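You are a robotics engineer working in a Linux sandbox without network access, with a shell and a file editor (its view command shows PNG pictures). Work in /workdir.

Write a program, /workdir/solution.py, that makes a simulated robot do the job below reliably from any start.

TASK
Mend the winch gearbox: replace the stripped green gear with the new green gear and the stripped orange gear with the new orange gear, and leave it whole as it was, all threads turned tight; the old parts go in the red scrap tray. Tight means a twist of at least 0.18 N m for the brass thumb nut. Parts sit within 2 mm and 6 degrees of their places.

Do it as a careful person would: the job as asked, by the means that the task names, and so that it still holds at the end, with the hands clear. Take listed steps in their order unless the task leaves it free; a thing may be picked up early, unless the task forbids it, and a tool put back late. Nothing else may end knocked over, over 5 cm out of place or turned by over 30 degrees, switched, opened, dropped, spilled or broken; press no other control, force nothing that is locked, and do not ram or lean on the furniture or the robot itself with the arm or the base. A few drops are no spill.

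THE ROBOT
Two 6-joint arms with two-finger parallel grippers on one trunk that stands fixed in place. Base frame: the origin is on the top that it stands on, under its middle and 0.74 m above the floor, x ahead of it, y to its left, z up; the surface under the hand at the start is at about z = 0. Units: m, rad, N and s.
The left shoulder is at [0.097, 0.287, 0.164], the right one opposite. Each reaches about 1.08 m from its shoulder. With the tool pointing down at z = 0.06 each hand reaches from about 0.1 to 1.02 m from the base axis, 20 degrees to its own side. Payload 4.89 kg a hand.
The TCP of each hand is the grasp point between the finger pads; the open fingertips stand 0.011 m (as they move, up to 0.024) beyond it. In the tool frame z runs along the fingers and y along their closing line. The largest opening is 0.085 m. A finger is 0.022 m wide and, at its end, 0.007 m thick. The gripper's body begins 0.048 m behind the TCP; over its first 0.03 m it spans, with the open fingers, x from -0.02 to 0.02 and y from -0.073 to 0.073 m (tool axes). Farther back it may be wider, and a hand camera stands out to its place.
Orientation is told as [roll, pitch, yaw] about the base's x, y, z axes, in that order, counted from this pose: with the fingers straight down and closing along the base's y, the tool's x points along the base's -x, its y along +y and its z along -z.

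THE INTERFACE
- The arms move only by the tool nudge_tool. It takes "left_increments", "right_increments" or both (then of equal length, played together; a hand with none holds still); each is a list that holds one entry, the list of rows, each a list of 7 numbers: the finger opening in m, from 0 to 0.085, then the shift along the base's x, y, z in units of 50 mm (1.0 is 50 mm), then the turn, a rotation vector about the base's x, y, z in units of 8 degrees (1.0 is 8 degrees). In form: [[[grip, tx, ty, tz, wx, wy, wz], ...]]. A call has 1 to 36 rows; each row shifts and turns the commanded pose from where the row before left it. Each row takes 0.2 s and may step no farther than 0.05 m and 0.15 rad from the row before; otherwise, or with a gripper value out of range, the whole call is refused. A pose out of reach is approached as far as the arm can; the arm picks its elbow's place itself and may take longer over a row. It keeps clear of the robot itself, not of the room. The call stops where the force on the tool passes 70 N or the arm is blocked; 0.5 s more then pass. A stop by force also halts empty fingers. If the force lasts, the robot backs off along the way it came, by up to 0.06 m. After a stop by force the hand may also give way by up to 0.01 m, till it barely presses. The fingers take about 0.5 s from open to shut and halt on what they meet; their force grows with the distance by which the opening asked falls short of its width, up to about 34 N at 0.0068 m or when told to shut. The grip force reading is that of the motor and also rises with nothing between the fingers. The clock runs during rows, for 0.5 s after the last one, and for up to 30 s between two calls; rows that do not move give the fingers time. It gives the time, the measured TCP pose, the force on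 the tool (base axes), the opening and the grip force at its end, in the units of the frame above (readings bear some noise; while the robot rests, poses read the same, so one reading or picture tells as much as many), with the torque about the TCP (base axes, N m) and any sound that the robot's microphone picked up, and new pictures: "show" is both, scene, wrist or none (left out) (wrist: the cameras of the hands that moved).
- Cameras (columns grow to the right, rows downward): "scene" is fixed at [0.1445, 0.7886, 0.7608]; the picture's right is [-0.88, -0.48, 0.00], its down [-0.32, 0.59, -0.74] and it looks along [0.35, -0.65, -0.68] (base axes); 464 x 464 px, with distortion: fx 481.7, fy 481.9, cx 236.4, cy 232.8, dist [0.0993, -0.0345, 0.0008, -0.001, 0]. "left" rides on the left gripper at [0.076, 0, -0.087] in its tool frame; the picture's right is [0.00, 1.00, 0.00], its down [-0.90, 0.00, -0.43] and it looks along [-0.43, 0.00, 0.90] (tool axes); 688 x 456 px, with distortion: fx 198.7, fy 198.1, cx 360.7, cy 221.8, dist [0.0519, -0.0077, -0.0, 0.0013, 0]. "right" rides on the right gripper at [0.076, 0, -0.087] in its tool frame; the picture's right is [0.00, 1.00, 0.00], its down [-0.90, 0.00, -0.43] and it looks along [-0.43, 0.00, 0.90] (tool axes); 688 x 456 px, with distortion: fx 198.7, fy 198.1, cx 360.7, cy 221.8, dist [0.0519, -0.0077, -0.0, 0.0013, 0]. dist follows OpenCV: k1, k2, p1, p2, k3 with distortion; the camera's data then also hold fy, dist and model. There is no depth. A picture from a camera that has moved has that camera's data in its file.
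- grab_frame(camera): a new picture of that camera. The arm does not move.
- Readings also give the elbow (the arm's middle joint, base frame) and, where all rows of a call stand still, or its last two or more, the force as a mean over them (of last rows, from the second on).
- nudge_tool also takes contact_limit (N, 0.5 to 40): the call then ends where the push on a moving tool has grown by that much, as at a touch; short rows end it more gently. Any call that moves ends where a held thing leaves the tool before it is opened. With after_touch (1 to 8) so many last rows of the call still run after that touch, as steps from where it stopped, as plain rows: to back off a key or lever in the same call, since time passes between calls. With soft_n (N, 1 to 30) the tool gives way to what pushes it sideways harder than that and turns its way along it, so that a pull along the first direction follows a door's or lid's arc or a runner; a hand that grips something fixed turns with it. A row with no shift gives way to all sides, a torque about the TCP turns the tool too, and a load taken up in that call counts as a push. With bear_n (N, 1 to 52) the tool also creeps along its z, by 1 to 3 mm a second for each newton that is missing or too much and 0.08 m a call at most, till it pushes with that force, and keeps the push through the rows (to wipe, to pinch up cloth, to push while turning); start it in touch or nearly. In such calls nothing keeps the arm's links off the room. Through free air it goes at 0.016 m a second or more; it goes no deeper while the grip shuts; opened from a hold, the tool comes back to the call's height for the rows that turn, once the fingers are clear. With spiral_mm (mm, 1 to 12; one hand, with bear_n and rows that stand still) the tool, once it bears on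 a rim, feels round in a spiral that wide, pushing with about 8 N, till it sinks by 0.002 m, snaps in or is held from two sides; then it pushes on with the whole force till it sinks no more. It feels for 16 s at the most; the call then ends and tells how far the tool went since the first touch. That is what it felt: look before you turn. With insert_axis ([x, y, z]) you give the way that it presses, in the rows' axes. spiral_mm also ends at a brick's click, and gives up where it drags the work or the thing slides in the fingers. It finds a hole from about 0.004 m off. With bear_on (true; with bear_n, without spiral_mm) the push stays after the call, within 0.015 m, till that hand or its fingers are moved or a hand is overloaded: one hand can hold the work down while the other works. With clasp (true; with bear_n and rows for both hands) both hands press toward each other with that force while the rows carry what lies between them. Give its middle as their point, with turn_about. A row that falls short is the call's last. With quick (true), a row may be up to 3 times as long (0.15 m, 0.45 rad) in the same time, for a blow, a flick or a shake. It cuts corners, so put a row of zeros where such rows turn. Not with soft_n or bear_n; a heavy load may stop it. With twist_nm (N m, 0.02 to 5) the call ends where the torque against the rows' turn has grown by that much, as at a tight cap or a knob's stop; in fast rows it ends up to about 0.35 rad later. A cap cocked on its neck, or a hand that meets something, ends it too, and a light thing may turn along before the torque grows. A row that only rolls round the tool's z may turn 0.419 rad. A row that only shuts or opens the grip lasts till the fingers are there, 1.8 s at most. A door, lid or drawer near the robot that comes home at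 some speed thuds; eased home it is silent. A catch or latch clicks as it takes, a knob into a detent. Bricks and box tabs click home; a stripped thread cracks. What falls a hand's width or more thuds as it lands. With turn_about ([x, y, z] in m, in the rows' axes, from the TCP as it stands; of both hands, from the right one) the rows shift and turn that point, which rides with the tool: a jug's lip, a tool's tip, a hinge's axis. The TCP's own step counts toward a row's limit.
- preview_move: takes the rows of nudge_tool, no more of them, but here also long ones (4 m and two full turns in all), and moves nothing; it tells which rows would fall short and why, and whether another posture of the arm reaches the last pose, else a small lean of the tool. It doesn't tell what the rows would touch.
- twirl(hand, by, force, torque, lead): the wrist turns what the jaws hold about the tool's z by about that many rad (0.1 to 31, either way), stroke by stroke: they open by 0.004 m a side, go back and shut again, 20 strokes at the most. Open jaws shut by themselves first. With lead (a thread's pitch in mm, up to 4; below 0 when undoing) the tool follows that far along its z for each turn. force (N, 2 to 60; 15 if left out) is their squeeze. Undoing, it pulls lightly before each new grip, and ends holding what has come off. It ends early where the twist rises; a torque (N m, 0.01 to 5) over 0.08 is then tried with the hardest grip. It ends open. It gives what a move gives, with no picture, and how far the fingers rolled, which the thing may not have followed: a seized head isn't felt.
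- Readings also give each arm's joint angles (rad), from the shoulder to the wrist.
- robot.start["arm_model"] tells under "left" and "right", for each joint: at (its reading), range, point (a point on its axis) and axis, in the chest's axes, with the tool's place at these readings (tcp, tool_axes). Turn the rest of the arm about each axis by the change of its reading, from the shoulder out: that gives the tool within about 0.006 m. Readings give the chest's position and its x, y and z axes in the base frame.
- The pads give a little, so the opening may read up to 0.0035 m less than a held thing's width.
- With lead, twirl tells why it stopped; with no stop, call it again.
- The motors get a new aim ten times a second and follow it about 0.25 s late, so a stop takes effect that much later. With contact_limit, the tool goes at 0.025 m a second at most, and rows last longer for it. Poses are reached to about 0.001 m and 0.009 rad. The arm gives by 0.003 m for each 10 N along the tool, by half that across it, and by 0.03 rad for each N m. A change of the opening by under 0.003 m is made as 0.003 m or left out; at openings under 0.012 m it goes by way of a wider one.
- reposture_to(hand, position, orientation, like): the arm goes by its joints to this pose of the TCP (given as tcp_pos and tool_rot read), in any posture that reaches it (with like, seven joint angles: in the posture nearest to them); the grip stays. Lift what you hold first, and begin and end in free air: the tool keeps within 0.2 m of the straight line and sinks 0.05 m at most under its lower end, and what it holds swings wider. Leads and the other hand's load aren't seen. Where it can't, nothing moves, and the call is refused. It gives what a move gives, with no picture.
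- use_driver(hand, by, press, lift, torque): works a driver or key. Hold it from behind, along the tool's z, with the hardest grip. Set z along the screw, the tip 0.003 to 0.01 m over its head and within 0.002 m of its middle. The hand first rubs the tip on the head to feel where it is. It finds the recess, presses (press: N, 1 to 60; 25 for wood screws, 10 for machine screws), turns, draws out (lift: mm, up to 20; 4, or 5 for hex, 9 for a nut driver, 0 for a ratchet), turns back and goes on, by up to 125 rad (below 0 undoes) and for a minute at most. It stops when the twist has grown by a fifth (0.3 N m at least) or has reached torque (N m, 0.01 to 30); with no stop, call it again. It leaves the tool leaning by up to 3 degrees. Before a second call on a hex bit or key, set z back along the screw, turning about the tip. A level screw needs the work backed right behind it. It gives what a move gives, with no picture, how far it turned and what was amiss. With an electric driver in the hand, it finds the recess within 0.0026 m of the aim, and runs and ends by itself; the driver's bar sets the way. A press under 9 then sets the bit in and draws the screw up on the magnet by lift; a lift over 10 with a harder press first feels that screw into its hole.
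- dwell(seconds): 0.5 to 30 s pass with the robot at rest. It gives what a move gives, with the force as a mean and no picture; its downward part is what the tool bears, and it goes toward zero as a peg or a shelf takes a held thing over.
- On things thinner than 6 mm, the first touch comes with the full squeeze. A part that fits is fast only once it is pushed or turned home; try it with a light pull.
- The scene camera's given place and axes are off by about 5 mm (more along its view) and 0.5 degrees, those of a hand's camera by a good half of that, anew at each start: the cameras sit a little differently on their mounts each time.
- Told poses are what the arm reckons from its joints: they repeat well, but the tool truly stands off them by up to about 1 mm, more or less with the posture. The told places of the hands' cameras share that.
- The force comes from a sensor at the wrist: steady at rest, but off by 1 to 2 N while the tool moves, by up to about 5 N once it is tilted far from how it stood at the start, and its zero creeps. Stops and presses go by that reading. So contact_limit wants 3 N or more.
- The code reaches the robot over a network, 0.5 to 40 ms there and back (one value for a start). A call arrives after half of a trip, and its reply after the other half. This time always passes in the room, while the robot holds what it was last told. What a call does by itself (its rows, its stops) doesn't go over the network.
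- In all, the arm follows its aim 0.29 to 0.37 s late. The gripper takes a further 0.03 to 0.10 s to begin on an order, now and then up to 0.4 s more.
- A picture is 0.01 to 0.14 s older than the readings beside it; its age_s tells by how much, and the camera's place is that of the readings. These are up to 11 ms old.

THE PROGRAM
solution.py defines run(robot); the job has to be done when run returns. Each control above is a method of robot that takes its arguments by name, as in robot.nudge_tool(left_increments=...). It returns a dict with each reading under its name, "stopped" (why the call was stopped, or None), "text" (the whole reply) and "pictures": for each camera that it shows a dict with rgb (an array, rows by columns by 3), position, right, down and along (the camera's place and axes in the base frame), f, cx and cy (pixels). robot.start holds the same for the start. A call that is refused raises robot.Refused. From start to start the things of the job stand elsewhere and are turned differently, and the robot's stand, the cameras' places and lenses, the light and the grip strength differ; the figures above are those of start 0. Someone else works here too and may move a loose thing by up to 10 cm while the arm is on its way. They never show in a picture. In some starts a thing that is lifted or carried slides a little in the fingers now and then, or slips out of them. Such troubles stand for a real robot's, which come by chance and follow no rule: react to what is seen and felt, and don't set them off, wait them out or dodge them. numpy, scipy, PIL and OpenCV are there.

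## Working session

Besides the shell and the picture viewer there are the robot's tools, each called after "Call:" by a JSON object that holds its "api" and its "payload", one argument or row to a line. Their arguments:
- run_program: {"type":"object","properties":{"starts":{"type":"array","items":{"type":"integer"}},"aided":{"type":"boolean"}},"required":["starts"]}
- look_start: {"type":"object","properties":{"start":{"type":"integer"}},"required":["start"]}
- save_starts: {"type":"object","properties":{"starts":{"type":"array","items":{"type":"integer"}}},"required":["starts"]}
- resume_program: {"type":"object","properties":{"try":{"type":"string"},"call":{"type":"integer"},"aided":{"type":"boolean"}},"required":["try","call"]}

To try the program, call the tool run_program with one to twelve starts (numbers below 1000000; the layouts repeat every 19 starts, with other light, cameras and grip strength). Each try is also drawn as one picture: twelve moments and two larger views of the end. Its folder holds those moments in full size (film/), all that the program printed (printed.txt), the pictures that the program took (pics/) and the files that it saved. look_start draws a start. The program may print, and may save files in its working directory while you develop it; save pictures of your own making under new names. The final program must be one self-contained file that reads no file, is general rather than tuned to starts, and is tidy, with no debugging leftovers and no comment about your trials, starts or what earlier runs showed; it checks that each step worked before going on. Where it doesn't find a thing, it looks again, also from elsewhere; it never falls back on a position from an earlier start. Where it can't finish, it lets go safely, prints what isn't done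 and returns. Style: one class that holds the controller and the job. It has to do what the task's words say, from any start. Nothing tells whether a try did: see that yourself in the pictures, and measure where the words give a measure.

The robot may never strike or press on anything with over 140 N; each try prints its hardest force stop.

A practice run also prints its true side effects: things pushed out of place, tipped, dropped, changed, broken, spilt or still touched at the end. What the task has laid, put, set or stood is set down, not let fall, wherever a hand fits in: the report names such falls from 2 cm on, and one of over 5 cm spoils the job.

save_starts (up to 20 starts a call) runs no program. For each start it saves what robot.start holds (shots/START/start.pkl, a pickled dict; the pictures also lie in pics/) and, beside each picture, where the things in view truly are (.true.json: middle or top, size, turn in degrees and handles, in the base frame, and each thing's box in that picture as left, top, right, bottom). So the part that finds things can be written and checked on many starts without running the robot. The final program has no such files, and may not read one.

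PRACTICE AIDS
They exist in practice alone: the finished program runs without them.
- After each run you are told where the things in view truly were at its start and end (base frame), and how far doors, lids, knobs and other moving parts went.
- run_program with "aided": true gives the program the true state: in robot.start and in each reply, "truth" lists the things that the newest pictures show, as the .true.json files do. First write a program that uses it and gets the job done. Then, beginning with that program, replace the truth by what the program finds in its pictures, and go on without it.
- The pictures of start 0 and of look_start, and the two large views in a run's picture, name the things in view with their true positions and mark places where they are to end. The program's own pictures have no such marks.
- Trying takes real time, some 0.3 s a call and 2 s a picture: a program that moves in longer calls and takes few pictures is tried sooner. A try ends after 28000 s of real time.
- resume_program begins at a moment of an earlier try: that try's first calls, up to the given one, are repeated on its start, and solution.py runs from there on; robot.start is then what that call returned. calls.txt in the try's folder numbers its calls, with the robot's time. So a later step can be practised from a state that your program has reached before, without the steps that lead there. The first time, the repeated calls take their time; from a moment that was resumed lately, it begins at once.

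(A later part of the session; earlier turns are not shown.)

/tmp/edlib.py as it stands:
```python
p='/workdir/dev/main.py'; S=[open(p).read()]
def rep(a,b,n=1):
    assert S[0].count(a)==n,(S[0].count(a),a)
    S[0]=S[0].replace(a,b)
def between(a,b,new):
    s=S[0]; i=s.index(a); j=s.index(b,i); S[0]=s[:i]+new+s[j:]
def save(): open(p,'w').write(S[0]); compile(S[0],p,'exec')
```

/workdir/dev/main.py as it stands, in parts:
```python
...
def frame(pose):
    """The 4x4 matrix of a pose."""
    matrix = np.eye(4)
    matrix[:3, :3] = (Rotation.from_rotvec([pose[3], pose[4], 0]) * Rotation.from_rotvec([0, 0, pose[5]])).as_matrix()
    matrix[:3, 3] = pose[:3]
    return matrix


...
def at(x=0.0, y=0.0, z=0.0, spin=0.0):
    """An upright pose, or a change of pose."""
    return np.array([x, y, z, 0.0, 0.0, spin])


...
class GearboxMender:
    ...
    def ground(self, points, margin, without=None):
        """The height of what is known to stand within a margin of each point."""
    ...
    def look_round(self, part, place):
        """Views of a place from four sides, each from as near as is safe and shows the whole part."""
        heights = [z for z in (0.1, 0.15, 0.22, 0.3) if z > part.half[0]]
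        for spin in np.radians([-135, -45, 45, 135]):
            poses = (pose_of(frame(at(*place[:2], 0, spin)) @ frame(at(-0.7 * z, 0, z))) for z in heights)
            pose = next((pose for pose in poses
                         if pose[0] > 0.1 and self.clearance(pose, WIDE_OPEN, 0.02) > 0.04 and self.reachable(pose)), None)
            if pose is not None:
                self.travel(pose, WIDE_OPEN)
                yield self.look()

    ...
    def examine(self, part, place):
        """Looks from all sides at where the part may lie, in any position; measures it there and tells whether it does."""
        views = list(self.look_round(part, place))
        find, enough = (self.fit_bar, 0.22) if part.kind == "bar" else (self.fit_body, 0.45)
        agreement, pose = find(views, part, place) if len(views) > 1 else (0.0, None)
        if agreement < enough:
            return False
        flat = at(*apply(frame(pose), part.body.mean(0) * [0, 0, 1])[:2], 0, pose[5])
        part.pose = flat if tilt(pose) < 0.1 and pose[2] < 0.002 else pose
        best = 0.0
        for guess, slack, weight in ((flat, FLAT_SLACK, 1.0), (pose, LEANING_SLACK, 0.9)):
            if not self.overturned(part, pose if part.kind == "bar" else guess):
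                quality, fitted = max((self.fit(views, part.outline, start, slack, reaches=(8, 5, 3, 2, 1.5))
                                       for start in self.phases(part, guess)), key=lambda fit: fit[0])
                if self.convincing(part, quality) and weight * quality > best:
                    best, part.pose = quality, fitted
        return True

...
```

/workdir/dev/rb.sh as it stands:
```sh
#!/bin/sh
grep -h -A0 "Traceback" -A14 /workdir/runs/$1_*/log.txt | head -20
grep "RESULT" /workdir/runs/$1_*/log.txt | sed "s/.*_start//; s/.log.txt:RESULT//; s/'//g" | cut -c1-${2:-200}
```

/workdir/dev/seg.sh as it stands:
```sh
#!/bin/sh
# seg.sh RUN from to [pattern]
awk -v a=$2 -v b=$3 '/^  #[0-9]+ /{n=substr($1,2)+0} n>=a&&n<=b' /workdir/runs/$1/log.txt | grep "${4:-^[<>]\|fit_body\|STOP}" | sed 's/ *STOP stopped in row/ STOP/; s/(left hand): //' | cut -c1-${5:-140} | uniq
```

Call:
{"api": "run_program", "payload": {
  "starts": [133,134,135,136,137,138],
  "aided": true
}}

```text
start 133: the program ran to its end; ended at 441 s after 242 calls; force stops 0; side effects: none; picture: runs/026_start133/film.png
truly, at the start (base frame, m): bearing bar middle [0.33, 0.084, 0.076], turned -90.0 degrees; green gear middle [0.217, 0.138, 0.017], turned -49.0 degrees; orange gear middle [0.426, 0.102, 0.013], turned 177.0 degrees; blue gear middle [0.33, 0.035, 0.057], turned -90.0 degrees; brass thumb nut middle [0.33, 0.174, 0.078], turned -90.0 degrees; brass thumb nut middle [0.33, -0.005, 0.078], turned -90.0 degrees; stripped green gear middle [0.332, 0.108, 0.048], turned -90.0 degrees; stripped orange gear middle [0.332, 0.072, 0.053], turned -90.0 degrees; red scrap tray inside top [0.31, -0.2, 0.004], turned -90.0 degrees; gearbox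 leaflet middle [0.611, 0.098, 0.133], turned -94.0 degrees; red scrap tray middle [0.31, -0.2, 0.015], turned -90.0 degrees
truly, at the end (base frame, m): bearing bar middle [0.288, 0.087, 0.034], turned -98.0 degrees; green gear middle [0.217, 0.138, 0.017], turned -49.0 degrees; orange gear middle [0.426, 0.102, 0.013], turned 177.0 degrees; blue gear middle [0.33, 0.035, 0.057], turned -91.0 degrees; brass thumb nut middle [0.33, 0.239, 0.008], turned 101.0 degrees; brass thumb nut middle [0.399, -0.071, 0.008], turned 104.0 degrees; stripped green gear middle [0.333, 0.108, 0.048], turned -90.0 degrees; stripped orange gear middle [0.332, 0.072, 0.053], turned -90.0 degrees; gearbox leaflet middle [0.611, 0.098, 0.133], turned -94.0 degrees; red scrap tray middle [0.31, -0.2, 0.015], turned -90.0 degrees

start 134: the program ran to its end; ended at 943 s after 627 calls; force stops 0; side effects: none; picture: runs/026_start134/film.png
truly, at the start (base frame, m): bearing bar middle [0.33, 0.034, 0.076], turned -90.0 degrees; green gear middle [0.46, 0.278, 0.017], turned -10.0 degrees; orange gear middle [0.298, 0.226, 0.013], turned -39.0 degrees; blue gear middle [0.33, -0.015, 0.057], turned -90.0 degrees; brass thumb nut middle [0.33, 0.124, 0.078], turned -90.0 degrees; brass thumb nut middle [0.33, -0.055, 0.078], turned -90.0 degrees; stripped green gear middle [0.332, 0.058, 0.048], turned -90.0 degrees; stripped orange gear middle [0.332, 0.022, 0.053], turned -90.0 degrees; red scrap tray inside top [0.31, -0.25, 0.004], turned -90.0 degrees; gearbox leaflet middle [0.575, -0.082, 0.133], turned -105.0 degrees; red scrap tray middle [0.31, -0.25, 0.015], turned -90.0 degrees
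truly, at the end (base frame, m): bearing bar middle [0.565, 0.417, 0.015], turned -89.0 degrees; green gear middle [0.46, 0.278, 0.017], turned -10.0 degrees; orange gear middle [0.298, 0.226, 0.013], turned -39.0 degrees; blue gear middle [0.33, -0.015, 0.057], turned -105.0 degrees; brass thumb nut middle [0.4, -0.121, 0.008], turned 107.0 degrees; stripped green gear middle [0.332, 0.058, 0.048], turned -90.0 degrees; stripped orange gear middle [0.332, 0.022, 0.053], turned -90.0 degrees; red scrap tray inside top [0.31, -0.25, 0.004], turned -90.0 degrees; red scrap tray middle [0.31, -0.25, 0.015], turned -90.0 degrees; gearbox leaflet middle [0.575, -0.082, 0.133], turned -105.0 degrees

start 135: the program ran to its end; ended at 831 s after 494 calls; force stops 0; side effects: none; picture: runs/026_start135/film.png
truly, at the start (base frame, m): bearing bar middle [0.28, -0.065, 0.076], turned -90.0 degrees; green gear middle [0.114, 0.109, 0.017], turned -139.0 degrees; orange gear middle [0.309, 0.168, 0.013], turned -45.0 degrees; blue gear middle [0.28, -0.114, 0.057], turned -90.0 degrees; brass thumb nut middle [0.28, 0.024, 0.078], turned -90.0 degrees; brass thumb nut middle [0.28, -0.155, 0.078], turned -90.0 degrees; stripped green gear middle [0.282, -0.042, 0.048], turned -90.0 degrees; stripped orange gear middle [0.282, -0.078, 0.053], turned -90.0 degrees; red scrap tray inside top [0.26, -0.35, 0.004], turned -90.0 degrees; gearbox leaflet middle [0.542, -0.154, 0.133], turned -99.0 degrees; red scrap tray middle [0.26, -0.35, 0.015], turned -90.0 degrees
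truly, at the end (base frame, m): bearing bar middle [0.38, -0.071, 0.01], turned -90.0 degrees; green gear middle [0.114, 0.109, 0.017], turned -139.0 degrees; blue gear middle [0.28, -0.114, 0.057], turned -90.0 degrees; brass thumb nut middle [0.35, -0.22, 0.008], turned 103.0 degrees; stripped green gear middle [0.282, -0.042, 0.048], turned -92.0 degrees; stripped orange gear middle [0.282, -0.078, 0.053], turned -90.0 degrees; red scrap tray inside top [0.26, -0.35, 0.004], turned -90.0 degrees; gearbox leaflet middle [0.542, -0.154, 0.133], turned -99.0 degrees; red scrap tray middle [0.26, -0.35, 0.015], turned -90.0 degrees

start 136: the program ran to its end; ended at 635 s after 351 calls; force stops 0; side effects: none; picture: runs/026_start136/film.png
truly, at the start (base frame, m): bearing bar middle [0.28, -0.065, 0.076], turned -90.0 degrees; orange gear middle [0.145, 0.278, 0.013], turned 69.0 degrees; blue gear middle [0.28, -0.114, 0.057], turned -90.0 degrees; brass thumb nut middle [0.28, 0.024, 0.078], turned -90.0 degrees; brass thumb nut middle [0.28, -0.155, 0.078], turned -90.0 degrees; stripped green gear middle [0.282, -0.042, 0.048], turned -90.0 degrees; stripped orange gear middle [0.282, -0.078, 0.053], turned -90.0 degrees; red scrap tray inside top [0.26, -0.35, 0.004], turned -90.0 degrees; gearbox leaflet middle [0.456, -0.085, 0.133], turned -91.0 degrees
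truly, at the end (base frame, m): bearing bar middle [0.35, -0.058, 0.015], turned -91.0 degrees; green gear middle [0.118, 0.024, 0.017], turned 100.0 degrees; orange gear middle [0.145, 0.278, 0.013], turned 69.0 degrees; blue gear middle [0.28, -0.115, 0.057], turned -90.0 degrees; brass thumb nut middle [0.281, 0.09, 0.008], turned 105.0 degrees; brass thumb nut middle [0.17, -0.15, 0.008], turned 112.0 degrees; stripped green gear middle [0.282, -0.042, 0.048], turned -90.0 degrees; stripped orange gear middle [0.282, -0.078, 0.053], turned -90.0 degrees; red scrap tray inside top [0.26, -0.35, 0.004], turned -90.0 degrees; gearbox leaflet middle [0.456, -0.085, 0.133], turned -91.0 degrees; red scrap tray middle [0.26, -0.35, 0.015], turned -90.0 degrees

start 137: the program ran to its end; ended at 641 s after 362 calls; force stops 0; side effects: none; picture: runs/026_start137/film.png
truly, at the start (base frame, m): bearing bar middle [0.28, 0.035, 0.076], turned -90.0 degrees; green gear middle [0.116, 0.068, 0.017], turned -127.0 degrees; orange gear middle [0.369, 0.349, 0.013], turned -59.0 degrees; blue gear middle [0.28, -0.014, 0.057], turned -90.0 degrees; brass thumb nut middle [0.28, 0.124, 0.078], turned -90.0 degrees; brass thumb nut middle [0.28, -0.055, 0.078], turned -90.0 degrees; stripped green gear middle [0.282, 0.058, 0.048], turned -90.0 degrees; stripped orange gear middle [0.282, 0.022, 0.053], turned -90.0 degrees; red scrap tray inside top [0.26, -0.25, 0.004], turned -90.0 degrees; gearbox leaflet middle [0.479, 0.025, 0.133], turned -78.0 degrees; red scrap tray middle [0.26, -0.25, 0.015], turned -90.0 degrees
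truly, at the end (base frame, m): bearing bar middle [0.372, 0.037, 0.01], turned -71.0 degrees; green gear middle [0.116, 0.068, 0.017], turned -127.0 degrees; orange gear middle [0.369, 0.349, 0.013], turned -59.0 degrees; blue gear middle [0.28, -0.015, 0.057], turned -93.0 degrees; brass thumb nut middle [0.281, 0.19, 0.008], turned 103.0 degrees; brass thumb nut middle [0.35, -0.121, 0.008], turned 105.0 degrees; stripped green gear middle [0.282, 0.058, 0.048], turned -91.0 degrees; stripped orange gear middle [0.282, 0.022, 0.053], turned -90.0 degrees; red scrap tray inside top [0.26, -0.25, 0.004], turned -90.0 degrees; red scrap tray middle [0.26, -0.25, 0.015], turned -90.0 degrees; gearbox leaflet middle [0.479, 0.025, 0.133], turned -78.0 degrees

start 138: the program ran to its end; ended at 1336 s after 917 calls; force stops 0; side effects: none; picture: runs/026_start138/film.png
truly, at the start (base frame, m): bearing bar middle [0.33, -0.016, 0.076], turned -90.0 degrees; green gear middle [0.443, 0.024, 0.017], turned 53.0 degrees; orange gear middle [0.374, 0.192, 0.013], turned 92.0 degrees; blue gear middle [0.33, -0.065, 0.057], turned -90.0 degrees; brass thumb nut middle [0.33, 0.074, 0.078], turned -90.0 degrees; brass thumb nut middle [0.33, -0.105, 0.078], turned -90.0 degrees; stripped green gear middle [0.332, 0.008, 0.048], turned -90.0 degrees; stripped orange gear middle [0.332, -0.028, 0.053], turned -90.0 degrees; red scrap tray inside top [0.31, -0.3, 0.004], turned -90.0 degrees; gearbox leaflet middle [0.603, 0.027, 0.133], turned -87.0 degrees; red scrap tray middle [0.31, -0.3, 0.015], turned -90.0 degrees
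truly, at the end (base frame, m): bearing bar middle [0.523, 0.439, 0.015], turned -89.0 degrees; green gear middle [0.492, 0.007, 0.017], turned 37.0 degrees; orange gear middle [0.374, 0.192, 0.013], turned 92.0 degrees; blue gear middle [0.33, -0.065, 0.057], turned -88.0 degrees; brass thumb nut middle [0.299, 0.14, 0.008], turned 106.0 degrees; brass thumb nut middle [0.401, -0.171, 0.008], turned 103.0 degrees; stripped green gear middle [0.332, 0.008, 0.048], turned -90.0 degrees; stripped orange gear middle [0.332, -0.028, 0.053], turned -90.0 degrees; red scrap tray inside top [0.31, -0.3, 0.004], turned -90.0 degrees; red scrap tray middle [0.31, -0.3, 0.015], turned -90.0 degrees
```

```bash
cd /workdir; dev/rb.sh 026
```

```text
133 FAIL view 14 call 184 [ 2. 42.] y-98.0 t8 z[0.01, 0.058] [8]:8 neither hand can get at the bearing bar
134 ok view 14 call 184 +36 [  6. -67.] y-89.0 t0 z[0.0, 0.02] [0]:6
134 ok view 24 call 236 +32 [ -12. -116.] y-100.0 t0 z[0.0, 0.02] [0]:5
134 ok view 33 call 284 +36 [  0. -61.] y-92.0 t0 z[0.0, 0.02] [0]:4
134 ok view 43 call 336 +39 [ 1. 67.] y-66.0 t10 z[0.0, 0.039] [10]:12
134 FAIL view 53 call 391 [-17.  81.] y-54.0 t178 z[-0.005, 0.022] [178]:179 [121]:167 [90]:NO [90]:NO [90]:NO [90]:NO [90]:NO [90]:NO [90]:NO [90]:NO neither hand can get at the bearing bar
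135 ok view 14 call 184 +61 [-4. 97.] y-79.0 t121 z[-0.008, 0.028] [121]:132 [0]:9
135 ok view 26 call 262 +42 [-19.  51.] y-85.0 t6 z[0.01, 0.052] [6]:6
135 ok view 37 call 320 +48 [10. 64.] y-64.0 t10 z[0.0, 0.04] [10]:11
135 ok view 49 call 384 +58 [ -2. -74.] y-95.0 t121 z[-0.008, 0.028] [121]:131 [0]:7
135 ok view 61 call 458 +36 [  -9. -103.] y-88.0 t0 z[0.0, 0.02] [0]:6
136 ok view 14 call 184 +33 [13. 88.] y-62.0 t14 z[0.01, 0.037] [14]:11
136 FAIL view 23 call 233 [  7. -70.] y-91.0 t90 z[0.0, 0.03] [90]:NO [90]:NO [90]:NO [90]:NO neither hand can get at the bearing bar
137 FAIL view 14 call 184 [  3. -92.] y-71.0 t121 z[-0.008, 0.028] [121]:NO [121]:NO [121]:NO [121]:NO [121]:NO [121]:NO [121]:NO [121]:NO neither hand can get at the bearing bar
138 ok view 14 call 184 +308 [ -16. -113.] y-109.0 t65 z[0.0, 0.047] [65]:40 [121]:NO [121]:NO [121]:NO [121]:NO [121]:NO [121]:NO [121]:NO [121]:134 [0]:9
138 ok view 72 call 508 +40 [ -1. -54.] y-90.0 t24 z[0.0, 0.03] [24]:24
138 ok view 83 call 564 +42 [-18. 113.] y-84.0 t0 z[0.0, 0.02] [0]:0
138 ok view 94 call 622 +40 [  5. -66.] y-92.0 t0 z[0.0, 0.02] [0]:2
138 FAIL view 105 call 678 [  7. -86.] y-96.0 t174 z[-0.015, 0.027] [174]:175 [121]:169 [90]:NO [90]:NO [90]:NO [90]:NO [90]:NO [90]:NO [90]:NO [90]:NO [90]:NO [90]:NO [90]:NO [90]:NO neither hand can
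```

```bash
cd /workdir; for s in 136 137; do dev/seg.sh 026_start$s 184 300 '^> exam\|fit_ba\|VIEW' 120 | tail -n +2 | head -32 | tr '\n' ' ' | sed 's/  */ /g; s/> examine the bearing bar/\n/g'; echo; done; dev/seg.sh 026_start134 391 470 '^> exam\|fit_ba\|VIEW' 120 | tr '\n' ' ' | sed 's/  */ /g; s/> examine the bearing bar/\n/g'
```

```text
 VIEW 16 
 [192.7 -57.3 0.0 | 0.0 0.0 0.0] (call 191) VIEW 17 VIEW 18 fit_bar 0.78 [186.9 -53.6 10.5 | -6.6 15.7 116.6] tilt 17 cpu 0.4 VIEW 19 VIEW 20 VIEW 21 VIEW 22 VIEW 23 VIEW 24 VIEW 25 VIEW 26 VIEW 27 VIEW 28 VIEW 29 
 [227.7 -29.2 0.0 | 0.0 0.0 0.0] (call 252) VIEW 30 VIEW 31 VIEW 32 VIEW 33 fit_bar -0.04 [294.3 32.0 57.5 | -76.0 -55.3 -164.0] tilt 94 cpu 1.2 VIEW 34 VIEW 35 VIEW 36 VIEW 37 VIEW 38 VIEW 39 VIEW 40 VIEW 41 VIEW 42 
 VIEW 16 
 [236.2 61.0 0.0 | 0.0 0.0 0.0] (call 191) VIEW 17 VIEW 18 VIEW 19 fit_bar 0.07 [304.8 97.6 59.1 | -89.1 81.3 164.3] tilt 121 cpu 0.8 VIEW 20 VIEW 21 
 [355.7 68.9 0.0 | 0.0 0.0 0.0] (call 212) VIEW 22 VIEW 23 fit_bar 0.13 [357.7 22.7 17.2 | -28.2 79.4 110.8] tilt 84 cpu 0.7 
 [228.3 30.6 0.0 | 0.0 0.0 0.0] (call 220) VIEW 24 VIEW 25 VIEW 26 fit_bar 0.05 [295.5 92.7 56.0 | -86.2 77.2 160.3] tilt 116 cpu 0.7 VIEW 27 VIEW 28 
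 [232.3 -14.6 0.0 | 0.0 0.0 0.0] (call 241) VIEW 29 VIEW 30 VIEW 31 VIEW 32 fit_bar 0.09 [233.9 46.5 14.8 | -6.2 -125.6 -92.8] tilt 126 cpu 0.9 VIEW 33 VIEW 34 VIEW 35 VIEW 36 VIEW 37 VIEW 38 VIEW 39 
 VIEW 54 VIEW 55 
 [253.0 17.7 0.0 | 0.0 0.0 0.0] (call 398) VIEW 56 VIEW 57 VIEW 58 fit_bar 0.72 [247.8 19.4 19.2 | -160.0 -80.1 -73.2] tilt 179 cpu 0.6 
 [554.3 418.6 24.4 | -0.0 0.0 90.6] (call 437) VIEW 59 VIEW 60 fit_bar 0.87 [556.1 418.8 8.4 | -5.9 166.6 93.4] tilt 167 cpu 0.4 VIEW 61 VIEW 62 
 [568.3 437.4 0.0 | 0.0 0.0 0.0] (call 459) VIEW 63 VIEW 64 fit_bar 0.17 [563.2 423.1 13.9 | -0.7 66.9 90.6] tilt 67 cpu 0.4 VIEW 65 
 [280.2 27.7 0.0 | 0.0 0.0 0.0] (call 470) 
```

```bash
cd /workdir; python3 dev/vw.py 026_start136:26,30,32 026_start137:16,22,23 026_start134:59,60,63 -z 0.8
```

```text
(no output)
```

View /tmp/m.png

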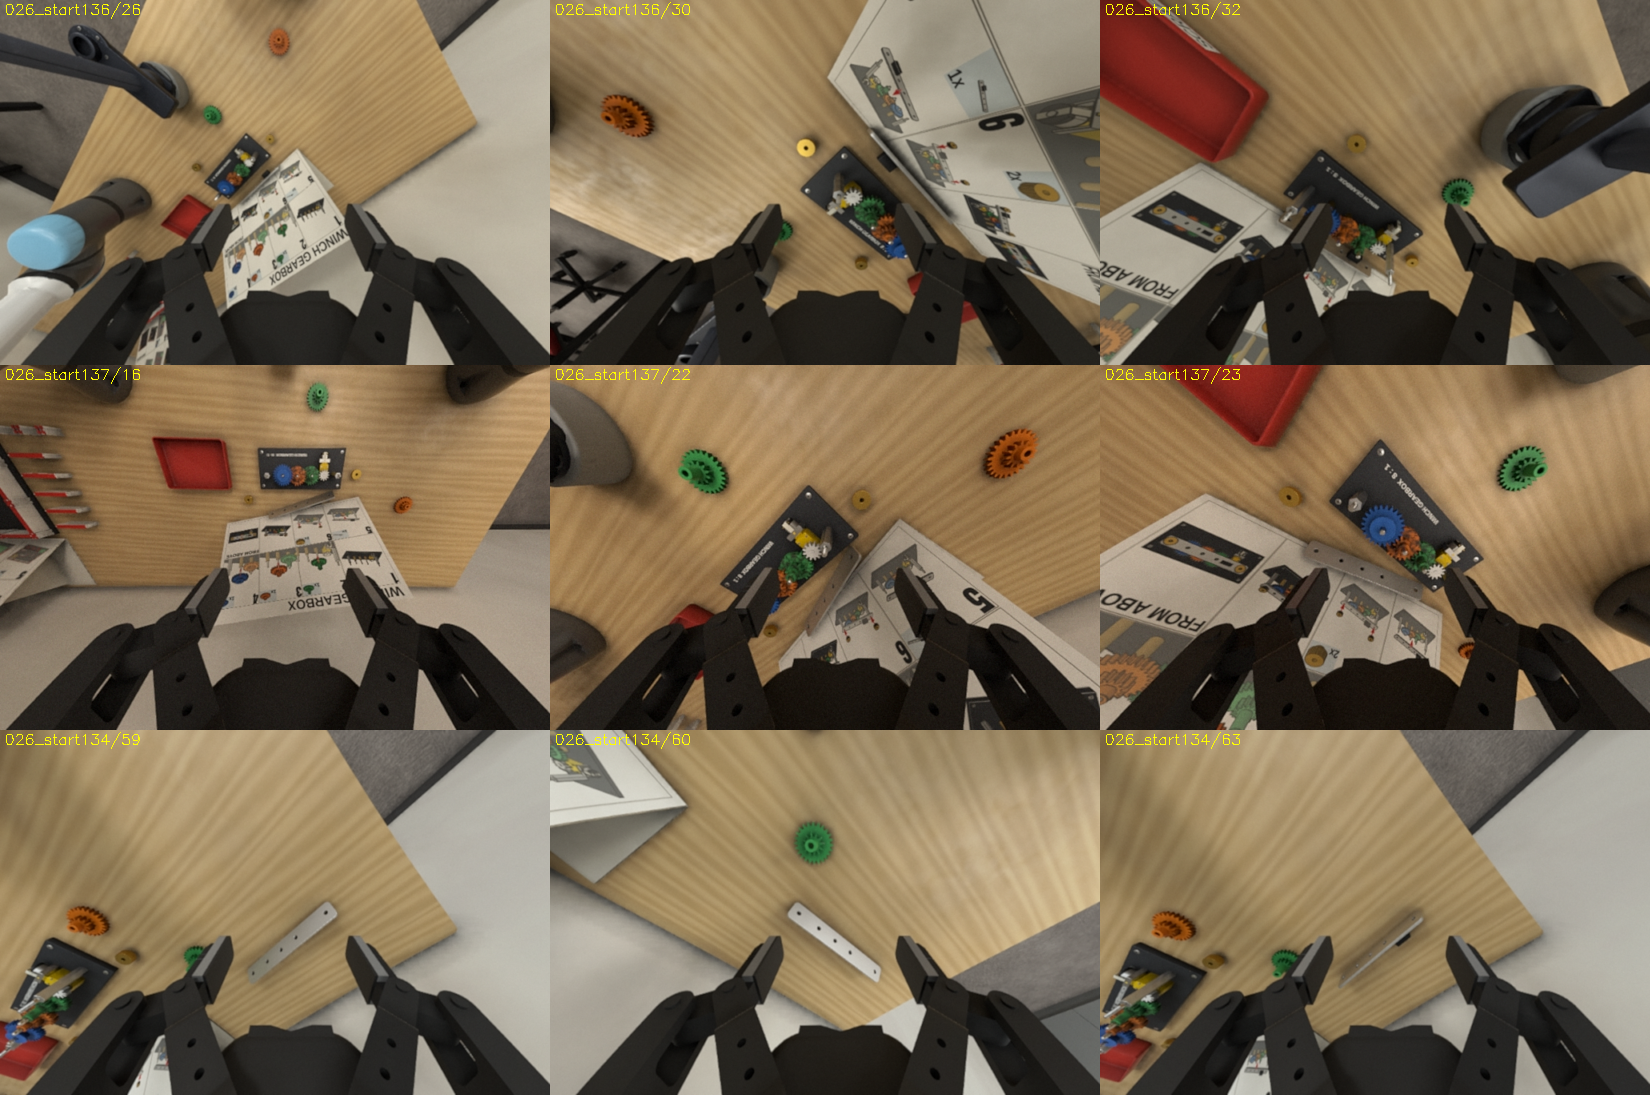

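```bash
cd /tmp; cat > e4.py <<'E'
from edlib import *
rep('''        heights = [z for z in (0.1, 0.15, 0.22, 0.3) if z > part.half[0]]
''','''        stations = [at(-slant * z, 0, z) for slant in (0.7, 0.2) for z in (0.1, 0.15, 0.22, 0.3) if z > part.half[0]]
''')
rep('''frame(at(-0.7 * z, 0, z))) for z in heights)''','''frame(station)) for station in stations)''')
rep('''        find, enough = (self.fit_bar, 0.22) if part.kind == "bar" else (self.fit_body, 0.45)
''','''        find, enough = self.fit_body, 0.45
        if part.kind == "bar":
            find, enough = self.fit_bar, 0.22 if self.ground(place[:3], 0.03) else 0.1
''')
save()
E
python3 e4.py; cd /workdir; cat dev/main.py dev/rec.py dev/x_bar2.py > solution.py
```

```text
(no output)
```

Call:
{"api": "run_program", "payload": {
  "starts": [134,138,139,140,141,142],
  "aided": true
}}

```text
start 134: the program ran to its end; ended at 889 s after 675 calls; force stops 0; side effects: none; picture: runs/027_start134/film.png
truly, at the start (base frame, m): bearing bar middle [0.33, 0.034, 0.076], turned -90.0 degrees; green gear middle [0.46, 0.278, 0.017], turned -10.0 degrees; orange gear middle [0.298, 0.226, 0.013], turned -39.0 degrees; blue gear middle [0.33, -0.015, 0.057], turned -90.0 degrees; brass thumb nut middle [0.33, 0.124, 0.078], turned -90.0 degrees; brass thumb nut middle [0.33, -0.055, 0.078], turned -90.0 degrees; stripped green gear middle [0.332, 0.058, 0.048], turned -90.0 degrees; stripped orange gear middle [0.332, 0.022, 0.053], turned -90.0 degrees; red scrap tray inside top [0.31, -0.25, 0.004], turned -90.0 degrees; gearbox leaflet middle [0.575, -0.082, 0.133], turned -105.0 degrees; red scrap tray middle [0.31, -0.25, 0.015], turned -90.0 degrees
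truly, at the end (base frame, m): bearing bar middle [0.442, 0.44, 0.01], turned -90.0 degrees; green gear middle [0.46, 0.278, 0.017], turned -10.0 degrees; orange gear middle [0.298, 0.226, 0.013], turned -39.0 degrees; blue gear middle [0.33, -0.015, 0.057], turned -90.0 degrees; brass thumb nut middle [0.37, 0.2, 0.008], turned 108.0 degrees; brass thumb nut middle [0.4, -0.12, 0.008], turned 106.0 degrees; stripped green gear middle [0.332, 0.058, 0.048], turned -90.0 degrees; stripped orange gear middle [0.332, 0.022, 0.053], turned -90.0 degrees

start 138: the program ran to its end; ended at 815 s after 485 calls; force stops 0; side effects: none; picture: runs/027_start138/film.png
truly, at the start (base frame, m): bearing bar middle [0.33, -0.016, 0.076], turned -90.0 degrees; green gear middle [0.443, 0.024, 0.017], turned 53.0 degrees; orange gear middle [0.374, 0.192, 0.013], turned 92.0 degrees; blue gear middle [0.33, -0.065, 0.057], turned -90.0 degrees; brass thumb nut middle [0.33, 0.074, 0.078], turned -90.0 degrees; brass thumb nut middle [0.33, -0.105, 0.078], turned -90.0 degrees; stripped green gear middle [0.332, 0.008, 0.048], turned -90.0 degrees; stripped orange gear middle [0.332, -0.028, 0.053], turned -90.0 degrees; red scrap tray inside top [0.31, -0.3, 0.004], turned -90.0 degrees; gearbox leaflet middle [0.603, 0.027, 0.133], turned -87.0 degrees; red scrap tray middle [0.31, -0.3, 0.015], turned -90.0 degrees
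truly, at the end (base frame, m): bearing bar middle [0.395, -0.021, 0.015], turned -96.0 degrees; green gear middle [0.452, 0.024, 0.017], turned 54.0 degrees; orange gear middle [0.374, 0.192, 0.013], turned 92.0 degrees; blue gear middle [0.33, -0.064, 0.057], turned -90.0 degrees; brass thumb nut middle [0.301, 0.149, 0.008], turned 105.0 degrees; brass thumb nut middle [0.401, -0.171, 0.008], turned 105.0 degrees; stripped green gear middle [0.332, 0.008, 0.048], turned -90.0 degrees; stripped orange gear middle [0.332, -0.028, 0.053], turned -90.0 degrees; red scrap tray inside top [0.31, -0.3, 0.004], turned -90.0 degrees; red scrap tray middle [0.31, -0.3, 0.015], turned -90.0 degrees

start 139: the program ran to its end; ended at 822 s after 559 calls; force stops 0; side effects: none; picture: runs/027_start139/film.png
truly, at the start (base frame, m): bearing bar middle [0.33, 0.034, 0.076], turned -90.0 degrees; green gear middle [0.223, 0.291, 0.017], turned -71.0 degrees; orange gear middle [0.367, 0.198, 0.013], turned 150.0 degrees; blue gear middle [0.33, -0.015, 0.057], turned -90.0 degrees; brass thumb nut middle [0.33, 0.124, 0.078], turned -90.0 degrees; brass thumb nut middle [0.33, -0.055, 0.078], turned -90.0 degrees; stripped green gear middle [0.332, 0.058, 0.048], turned -90.0 degrees; stripped orange gear middle [0.332, 0.022, 0.053], turned -90.0 degrees; gearbox leaflet middle [0.586, -0.004, 0.133], turned -86.0 degrees; red scrap tray middle [0.31, -0.25, 0.015], turned -90.0 degrees
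truly, at the end (base frame, m): bearing bar middle [0.2, 0.009, 0.01], turned -90.0 degrees; green gear middle [0.223, 0.291, 0.017], turned -71.0 degrees; orange gear middle [0.367, 0.198, 0.013], turned 150.0 degrees; blue gear middle [0.33, -0.015, 0.057], turned -89.0 degrees; brass thumb nut middle [0.29, 0.19, 0.008], turned 103.0 degrees; stripped green gear middle [0.332, 0.058, 0.048], turned -89.0 degrees; stripped orange gear middle [0.332, 0.022, 0.053], turned -92.0 degrees; gearbox leaflet middle [0.586, -0.004, 0.133], turned -86.0 degrees

start 140: the program ran to its end; ended at 696 s after 414 calls; force stops 0; side effects: none; picture: runs/027_start140/film.png
truly, at the start (base frame, m): bearing bar middle [0.28, 0.034, 0.076], turned -90.0 degrees; green gear middle [0.294, 0.224, 0.017], turned 175.0 degrees; orange gear middle [0.486, 0.289, 0.013], turned 23.0 degrees; blue gear middle [0.28, -0.015, 0.057], turned -90.0 degrees; brass thumb nut middle [0.28, 0.124, 0.078], turned -90.0 degrees; brass thumb nut middle [0.28, -0.055, 0.078], turned -90.0 degrees; stripped green gear middle [0.282, 0.058, 0.048], turned -90.0 degrees; stripped orange gear middle [0.282, 0.022, 0.053], turned -90.0 degrees; red scrap tray inside top [0.26, -0.25, 0.004], turned -90.0 degrees; gearbox leaflet middle [0.51, -0.038, 0.133], turned -86.0 degrees; red scrap tray middle [0.26, -0.25, 0.015], turned -90.0 degrees
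truly, at the end (base frame, m): bearing bar middle [0.54, 0.479, 0.01], turned -90.0 degrees; green gear middle [0.294, 0.224, 0.017], turned 175.0 degrees; orange gear middle [0.486, 0.289, 0.013], turned 23.0 degrees; blue gear middle [0.28, -0.015, 0.057], turned -90.0 degrees; brass thumb nut middle [0.17, 0.14, 0.008], turned 100.0 degrees; brass thumb nut middle [0.35, -0.12, 0.008], turned 104.0 degrees; stripped green gear middle [0.282, 0.058, 0.048], turned -90.0 degrees; stripped orange gear middle [0.282, 0.022, 0.053], turned -91.0 degrees; gearbox leaflet middle [0.51, -0.038, 0.133], turned -86.0 degrees

start 141: the program ran to its end; ended at 759 s after 476 calls; force stops 0; side effects: none; picture: runs/027_start141/film.png
truly, at the start (base frame, m): bearing bar middle [0.33, 0.084, 0.076], turned -90.0 degrees; green gear middle [0.431, 0.147, 0.017], turned 80.0 degrees; orange gear middle [0.157, 0.048, 0.013], turned 43.0 degrees; blue gear middle [0.33, 0.035, 0.057], turned -90.0 degrees; brass thumb nut middle [0.33, 0.174, 0.078], turned -90.0 degrees; brass thumb nut middle [0.33, -0.005, 0.078], turned -90.0 degrees; stripped green gear middle [0.332, 0.108, 0.048], turned -90.0 degrees; stripped orange gear middle [0.332, 0.072, 0.053], turned -90.0 degrees; red scrap tray inside top [0.31, -0.2, 0.004], turned -90.0 degrees; gearbox leaflet middle [0.596, 0.187, 0.133], turned -93.0 degrees; red scrap tray middle [0.31, -0.2, 0.015], turned -90.0 degrees
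truly, at the end (base frame, m): bearing bar middle [0.52, -0.231, 0.01], turned -90.0 degrees; green gear middle [0.471, 0.143, 0.017], turned 75.0 degrees; orange gear middle [0.157, 0.048, 0.013], turned 43.0 degrees; blue gear middle [0.33, 0.035, 0.057], turned -89.0 degrees; brass thumb nut middle [0.33, 0.239, 0.008], turned 103.0 degrees; brass thumb nut middle [0.399, -0.07, 0.008], turned 103.0 degrees; stripped green gear middle [0.332, 0.108, 0.048], turned -90.0 degrees; stripped orange gear middle [0.332, 0.072, 0.053], turned -90.0 degrees; red scrap tray inside top [0.31, -0.2, 0.004], turned -90.0 degrees; red scrap tray middle [0.31, -0.2, 0.015], turned -90.0 degrees; gearbox leaflet middle [0.596, 0.187, 0.133], turned -93.0 degrees

start 142: the program ran to its end; ended at 579 s after 334 calls; force stops 0; side effects: none; picture: runs/027_start142/film.png
truly, at the start (base frame, m): bearing bar middle [0.28, -0.066, 0.076], turned -90.0 degrees; green gear middle [0.365, -0.115, 0.017], turned 47.0 degrees; orange gear middle [0.332, 0.192, 0.013], turned -130.0 degrees; blue gear middle [0.28, -0.115, 0.057], turned -90.0 degrees; brass thumb nut middle [0.28, 0.024, 0.078], turned -90.0 degrees; brass thumb nut middle [0.28, -0.155, 0.078], turned -90.0 degrees; stripped green gear middle [0.282, -0.042, 0.048], turned -90.0 degrees; stripped orange gear middle [0.282, -0.078, 0.053], turned -90.0 degrees; red scrap tray inside top [0.26, -0.35, 0.004], turned -90.0 degrees; gearbox leaflet middle [0.556, -0.01, 0.133], turned -88.0 degrees
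truly, at the end (base frame, m): bearing bar middle [0.527, 0.408, 0.015], turned -86.0 degrees; green gear middle [0.377, -0.117, 0.017], turned 42.0 degrees; orange gear middle [0.332, 0.192, 0.013], turned -130.0 degrees; blue gear middle [0.28, -0.115, 0.057], turned -90.0 degrees; brass thumb nut middle [0.281, 0.09, 0.008], turned 102.0 degrees; brass thumb nut middle [0.35, -0.221, 0.008], turned 106.0 degrees; stripped green gear middle [0.282, -0.042, 0.048], turned -90.0 degrees; stripped orange gear middle [0.282, -0.078, 0.053], turned -90.0 degrees; red scrap tray inside top [0.26, -0.35, 0.004], turned -90.0 degrees; gearbox leaflet middle [0.556, -0.01, 0.133], turned -88.0 degrees; red scrap tray middle [0.26, -0.35, 0.015], turned -90.0 degrees
```

```bash
cd /workdir; dev/rb.sh 027
```

```text
134 ok view 14 call 184 +40 [  6. -66.] y-96.0 t11 z[0.0, 0.03] [11]:17
134 ok view 25 call 240 +108 [ -8. -81.] y-105.0 t174 z[-0.015, 0.027] [174]:174 [121]:131 [0]:5
134 ok view 42 call 365 +40 [ -2. -64.] y-93.0 t0 z[0.0, 0.02] [0]:4
134 ok view 53 call 421 +42 [ 1. 87.] y-63.0 t7 z[0.0, 0.035] [7]:7
134 ok view 63 call 479 +196 [-32.  90.] y-47.0 t178 z[-0.005, 0.022] [178]:178 [121]:167 [90]:67 [0]:6
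138 ok view 14 call 184 +113 [-20. -87.] y-88.0 t19 z[0.0, 0.029] [19]:20 [0]:2 [0]:0
138 FAIL view 37 call 314 [ -6. -66.] y-96.0 t90 z[0.0, 0.03] [90]:NO [90]:NO [90]:NO [90]:NO [90]:NO [90]:NO neither hand can get at the bearing bar
139 ok view 14 call 184 +148 [-22. 107.] y-92.0 t121 z[-0.008, 0.028] [121]:132 [121]:128 [0]:7
139 ok view 31 call 349 +40 [-11. -88.] y-104.0 t0 z[0.0, 0.02] [0]:0
139 ok view 42 call 405 +40 [  1. -85.] y-93.0 t0 z[0.0, 0.02] [0]:3
139 ok view 53 call 461 +40 [  1. -86.] y-97.0 t0 z[0.0, 0.02] [0]:0
139 ok view 64 call 517 +42 [-22. 128.] y-80.0 t0 z[0.0, 0.02] [0]:0
140 FAIL view 14 call 184 [  3. -93.] y-89.0 t174 z[-0.015, 0.027] [174]:174 [121]:167 [90]:54 [0]:6 [0]:6 [0]:5 [0]:6 [0]:7 [0]:7 [0]:7 the bearing bar could not be moved
141 ok view 14 call 184 +42 [-14. 105.] y-83.0 t0 z[0.0, 0.02] [0]:2
141 ok view 24 call 242 +40 [ 9. 70.] y-73.0 t12 z[0.0, 0.038] [12]:12
141 ok view 35 call 298 +40 [-11. -58.] y-95.0 t14 z[0.0, 0.031] [14]:13
141 ok view 46 call 354 +40 [-20. -87.] y-100.0 t19 z[0.0, 0.029] [19]:20
141 ok view 57 call 410 +66 [  4. -77.] y-96.0 t121 z[-0.008, 0.028] [121]:130 [0]:3
142 FAIL view 14 call 184 [  9. -77.] y-102.0 t176 z[-0.009, 0.024] [176]:176 [121]:176 [90]:NO [90]:168 [90]:168 neither hand can get at the bearing bar
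```

```bash
cd /workdir; dev/seg.sh 027_start140 184 345 '^[<>]\|fit_ba\|STOP\|T bear\|VIEW\|fit n' 150 | grep -v "measure_on\|> search\|> locate" | head -64; echo;  dev/seg.sh 027_start142 200 334 '^[<>]\|fit_ba\|STOP\|T bear\|VIEW' 150 | grep -v "measure_on\|> search\|> locate"| head -50
```

```text
    VIEW 15
      fit n160 0.11 [280.2 34.7 62.5 | 0.0 0.0 90.0]
      fit n160 0.11 [279.4 34.1 61.9 | 0.0 0.0 91.0]
    VIEW 16
> examine the bearing bar [375.8 44.3 0.0 | 0.0 0.0 0.0] (call 191)
    VIEW 17
    VIEW 18
    VIEW 19
    VIEW 20
      fit_bar 0.88 [374.2 40.3 15.7 | -173.7 15.9 -101.4] tilt 174 cpu 0.7
< examine True [374.2 40.3 15.7 | -173.7 15.9 -101.4]
> take_overturned the bearing bar (call 207)
> close_on the bearing bar [374.3 38.5 34.5 | 5.5 0.1 91.0] (call 211)
> turn_up the bearing bar (call 213)
> set_down the bearing bar [513.0 480.1 25.3 | -0.1 135.0 90.0] (call 226)
  #229 t=421.6 l n14 contac=4 [500.0 479.6 31.2 | -44.8 0.0 90.0] F [-0.6, 0.3, 0.6] Mz 0.01 op 0.03 34.7 STOP 14 the force on the tool changed by as 
> let_go (call 229)
> examine the bearing bar [512.9 479.7 25.3 | -0.0 0.0 90.0] (call 232)
      T bearing bar [0.516, 0.476, 0.01] -89.0 121 [-0.008, 0.028]
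    VIEW 21
    VIEW 22
      fit_bar 0.88 [514.9 477.4 7.9 | -2.1 167.1 -89.5] tilt 167 cpu 0.4
< examine True [514.9 477.4 7.9 | -2.1 167.1 -89.5]
> take_overturned the bearing bar (call 240)
> close_on the bearing bar [515.4 477.4 26.8 | -0.0 -0.0 -89.1] (call 244)
<! close_on InterruptedError('the fingers did not get hold of the bearing bar')
<! take_overturned InterruptedError('the fingers did not get hold of the bearing bar')
      T bearing bar [0.523, 0.476, 0.015] -89.0 90 [0.0, 0.03]
    VIEW 23
      fit n160 0.13 [280.2 34.7 62.2 | 0.0 0.0 90.0]
      fit n160 0.17 [279.6 34.6 63.7 | 0.0 0.0 91.4]
    VIEW 24
> examine the bearing bar [525.9 488.9 0.0 | 0.0 0.0 0.0] (call 254)
    VIEW 25
    VIEW 26
      fit_bar 0.18 [521.4 475.8 12.3 | -1.1 54.1 91.3] tilt 54 cpu 0.6
< examine True [521.4 475.8 12.3 | -1.1 54.1 91.3]
> take_overturned the bearing bar (call 262)
> close_on the bearing bar [523.3 475.8 35.3 | 0.1 0.0 91.2] (call 266)
> turn_up the bearing bar (call 268)
> set_down the bearing bar [534.0 480.0 14.2 | -0.0 45.0 90.0] (call 269)
  #271 t=494.0 l n14 contac=4 [519.7 479.8 26.9 | -44.9 -0.2 90.3] F [-1.2, 0.7, 0.4] Mz 0.01 op 0.0047 33.0 STOP 14 the force on the tool changed by 
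> let_go (call 271)
> examine the bearing bar [533.7 479.9 14.2 | -0.0 0.0 90.4] (call 274)
      T bearing bar [0.527, 0.481, 0.01] -91.0 0 [0.0, 0.02]
    VIEW 27
    VIEW 28
      fit_bar 0.75 [527.3 480.0 0.8 | -0.1 -3.0 88.9] tilt 3 cpu 0.4
      fit n160 0.56 [527.0 481.7 0.0 | 0.0 0.0 88.5]
      fit n160 0.73 [527.4 481.7 -0.8 | 0.2 5.7 88.8]
< examine True [527.4 481.7 -0.8 | 0.2 5.7 88.8]
> pick_up the bearing bar (call 282)
> take_overturned the bearing bar (call 284)
> close_on the bearing bar [527.6 481.7 24.6 | 0.1 -0.0 88.8] (call 288)
> turn_up the bearing bar (call 290)
> set_down the bearing bar [530.0 480.0 1.0 | -0.0 0.0 90.0] (call 291)
  #293 t=526.1 l n14 contac=4 [530.5 479.6 24.5 | -0.2 0.0 90.1] F [-0.4, 0.5, 1.6] Mz -0.06 op 0.03 34.5 STOP 14 the force on the tool changed by as 
> let_go (call 293)
> examine the bearing bar [530.6 479.6 1.0 | 0.0 -0.0 90.1] (call 296)
      T bearing bar [0.53, 0.479, 0.01] -90.0 0 [0.0, 0.02]
    VIEW 29
    VIEW 30
      fit_bar 0.74 [530.8 480.7 2.4 | 0.0 -8.5 90.6] tilt 8 cpu 0.4
      fit n160 0.53 [530.6 479.7 0.0 | 0.0 0.0 90.1]

    VIEW 19
      fit_bar 0.76 [358.4 -56.7 15.4 | -173.3 28.7 -97.0] tilt 176 cpu 0.6
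< examine True [358.4 -56.7 15.4 | -173.3 28.7 -97.0]
> take_overturned the bearing bar (call 208)
> close_on the bearing bar [358.1 -58.1 34.2 | 4.3 -0.9 78.1] (call 212)
> turn_up the bearing bar (call 214)
> set_down the bearing bar [513.6 410.0 24.7 | 0.1 135.0 89.9] (call 224)
  #227 t=416.4 l n14 contac=4 [498.3 409.4 30.8 | -45.0 -0.3 89.7] F [1.6, -2.0, 0.6] Mz 0.3 op 0.0299 34.4 STOP 14 the force on the tool changed by a
> let_go (call 227)
> examine the bearing bar [511.9 409.4 24.7 | 0.0 0.0 90.4] (call 230)
      T bearing bar [0.512, 0.408, 0.01] -90.0 121 [-0.008, 0.028]
    VIEW 20
    VIEW 21
      fit_bar 0.83 [512.4 407.7 5.8 | -5.0 176.1 93.7] tilt 176 cpu 0.4
< examine True [512.4 407.7 5.8 | -5.0 176.1 93.7]
> take_overturned the bearing bar (call 238)
> close_on the bearing bar [512.5 407.7 24.6 | 0.1 -0.0 89.6] (call 242)
<! close_on InterruptedError('the fingers did not get hold of the bearing bar')
<! take_overturned InterruptedError('the fingers did not get hold of the bearing bar')
      T bearing bar [0.52, 0.408, 0.015] -91.0 90 [0.0, 0.03]
    VIEW 22
    VIEW 23
> examine the bearing bar [221.0 8.8 0.0 | 0.0 0.0 0.0] (call 252)
    VIEW 24
    VIEW 25
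    VIEW 26
    VIEW 27
      fit_bar 0.02 [229.1 -54.2 19.5 | -1.1 -113.6 89.2] tilt 114 cpu 1.3
< examine False None
    VIEW 28
> examine the bearing bar [523.7 414.0 0.0 | 0.0 0.0 0.0] (call 272)
    VIEW 29
    VIEW 30
      fit_bar 0.19 [515.0 483.7 20.6 | -99.4 -135.7 13.1] tilt 168 cpu 0.8
< examine True [515.0 483.7 20.6 | -99.4 -135.7 13.1]
> take_overturned the bearing bar (call 280)
> close_on the bearing bar [514.8 481.2 39.3 | 7.6 0.5 93.9] (call 284)
<! close_on InterruptedError('the fingers did not get hold of the bearing bar')
<! take_overturned InterruptedError('the fingers did not get hold of the bearing bar')
      T bearing bar [0.527, 0.408, 0.015] -86.0 90 [0.0, 0.03]
    VIEW 31
    VIEW 32
    VIEW 33
> examine the bearing bar [532.0 419.2 0.0 | 0.0 0.0 0.0] (call 297)
    VIEW 34
    VIEW 35
      fit_bar 0.18 [529.3 488.6 26.3 | -165.7 -30.4 100.4] tilt 168 cpu 0.5
< examine True [529.3 488.6 26.3 | -165.7 -30.4 100.4]
> take_overturned the bearing bar (call 305)
> fetch the bearing bar (call 309)
```

```bash
cd /workdir; dev/seg.sh 027_start140 226 240 'NO\|VIEW\|^  #' 260 | head -30; grep -A6 -m1 "pick_up the bearing bar (call 282)" runs/027_start140/log.txt | cut -c1-260;  dev/seg.sh 027_start142 226 238 'NO\|VIEW\|^  #' 260 | head -30
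```

```text
  #227 t=416.3 l n36  [486.4 432.6 54.2 | -40.4 -0.5 90.6] F [-0.9, 0.1, -1.0] Mz 0.04 op 0.03 34.0  
  #228 t=418.0 l n5  [499.8 479.7 68.4 | -44.8 0.1 90.0] F [-1.5, 0.2, -1.5] Mz 0.02 op 0.03 34.6  
  #229 t=421.6 l n14 contac=4 [500.0 479.6 31.2 | -44.8 0.0 90.0] F [-0.6, 0.3, 0.6] Mz 0.01 op 0.03 34.7 STOP 14 the force on the tool changed by as much as was asked; the commanded pose now lies on the 
  #230 t=423.1 l n1  [500.0 479.4 37.2 | -44.8 0.0 90.0] F [-1.1, 0.8, -0.9] Mz -0.05 op 0.0481 0.3  
  #231 t=424.1 l n1  [499.8 478.9 77.5 | -44.9 0.0 90.0] F [-1.3, 0.1, -1.0] Mz 0.03 op 0.0481 0.1  
  #232 t=424.9 l n1  [499.8 478.7 106.8 | -44.9 0.1 90.0] F [-0.7, 0.3, -0.6] Mz -0.01 op 0.0481 0.1  
  #234 t=431.5 l n29  [437.6 554.5 150.4 | -0.2 -0.1 -44.8] F [0.1, 0.1, 0.4] Mz 0.0 op 0.0851 0.2  
  #235 t=432.4 l n1  [437.6 554.5 150.4 | -0.2 -0.1 -44.8] F [0.2, 0.1, 0.4] Mz 0.0 op 0.0851 0.0  
    VIEW 21
  #238 t=436.4 l n16  [437.4 406.4 150.5 | -0.2 0.1 45.0] F [-0.4, 0.9, 0.4] Mz -0.01 op 0.0851 0.1  
  #239 t=437.3 l n1  [437.4 406.5 150.6 | -0.3 0.1 44.9] F [0.0, 0.9, 0.2] Mz 0.0 op 0.0851 0.1  
    VIEW 22
> pick_up the bearing bar (call 282)
  #283 preview NO left hand would fall short: row 5, 6, 7, 8, 9, 10 (row 5: joint 3 at its end (1 is at the shoulder); short by 0.015 m and 0.052 rad; another posture of the arm reaches the last pose)
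  #284 preview NO left hand would fall short: row 10, 11, 12, 13, 14, 15, 16, 17, 18, 19, 20, 21, 22, 23 (row 10: joint 3 at its end (1 is at the shoulder); short by 0.009 m and 0.035 rad; another posture of the arm re
> take_overturned the bearing bar (call 284)
  #286 t=513.1 l n9  [528.7 481.7 84.6 | 0.1 -0.2 88.6] F [-0.4, 0.3, 0.5] Mz -0.01 op 0.0503 0.0  
  #287 t=515.4 l n1 contac=8 [527.5 481.1 45.1 | 0.1 -0.2 88.6] F [0.1, 0.3, 0.8] Mz 0.01 op 0.0503 0.0  
  #288 t=517.5 l n7 contac=5 [528.0 481.4 24.7 | 0.1 -0.2 88.6] F [0.6, 0.5, 0.5] Mz 0.01 op 0.0503 0.1  
  #226 t=412.8 l n7  [498.4 409.4 67.8 | -45.0 -0.3 89.7] F [1.0, -2.4, -1.3] Mz 0.31 op 0.0299 34.3  
  #227 t=416.4 l n14 contac=4 [498.3 409.4 30.8 | -45.0 -0.3 89.7] F [1.6, -2.0, 0.6] Mz 0.3 op 0.0299 34.4 STOP 14 the force on the tool changed by as much as was asked; the commanded pose now lies on the 
  #228 t=417.2 l n1  [497.9 409.3 37.1 | -45.0 -0.3 89.7] F [1.4, -2.0, -0.5] Mz 0.26 op 0.0481 0.0  
  #229 t=418.3 l n2  [498.3 409.4 76.8 | -45.0 -0.3 89.7] F [1.3, -2.2, -0.9] Mz 0.27 op 0.0481 0.1  
  #230 t=419.1 l n1  [497.6 409.4 107.5 | -45.1 -0.3 89.7] F [1.7, -2.2, -0.6] Mz 0.3 op 0.0481 0.0  
  #232 t=425.7 l n29  [439.1 482.7 150.5 | 0.0 0.1 -44.8] F [0.0, -1.1, -0.2] Mz 0.01 op 0.0853 0.0  
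  #233 t=426.6 l n1  [439.1 482.6 150.4 | 0.0 0.1 -44.7] F [0.0, -1.0, -0.4] Mz 0.03 op 0.0853 0.0  
    VIEW 20
  #236 t=430.5 l n16  [437.0 334.2 150.8 | 0.2 -0.2 45.2] F [-0.1, -0.7, -0.1] Mz 0.04 op 0.0853 0.1  
  #237 t=431.4 l n1  [437.0 334.2 150.8 | 0.2 -0.2 45.1] F [-0.2, -0.5, -0.2] Mz 0.05 op 0.0853 0.0  
    VIEW 21
```

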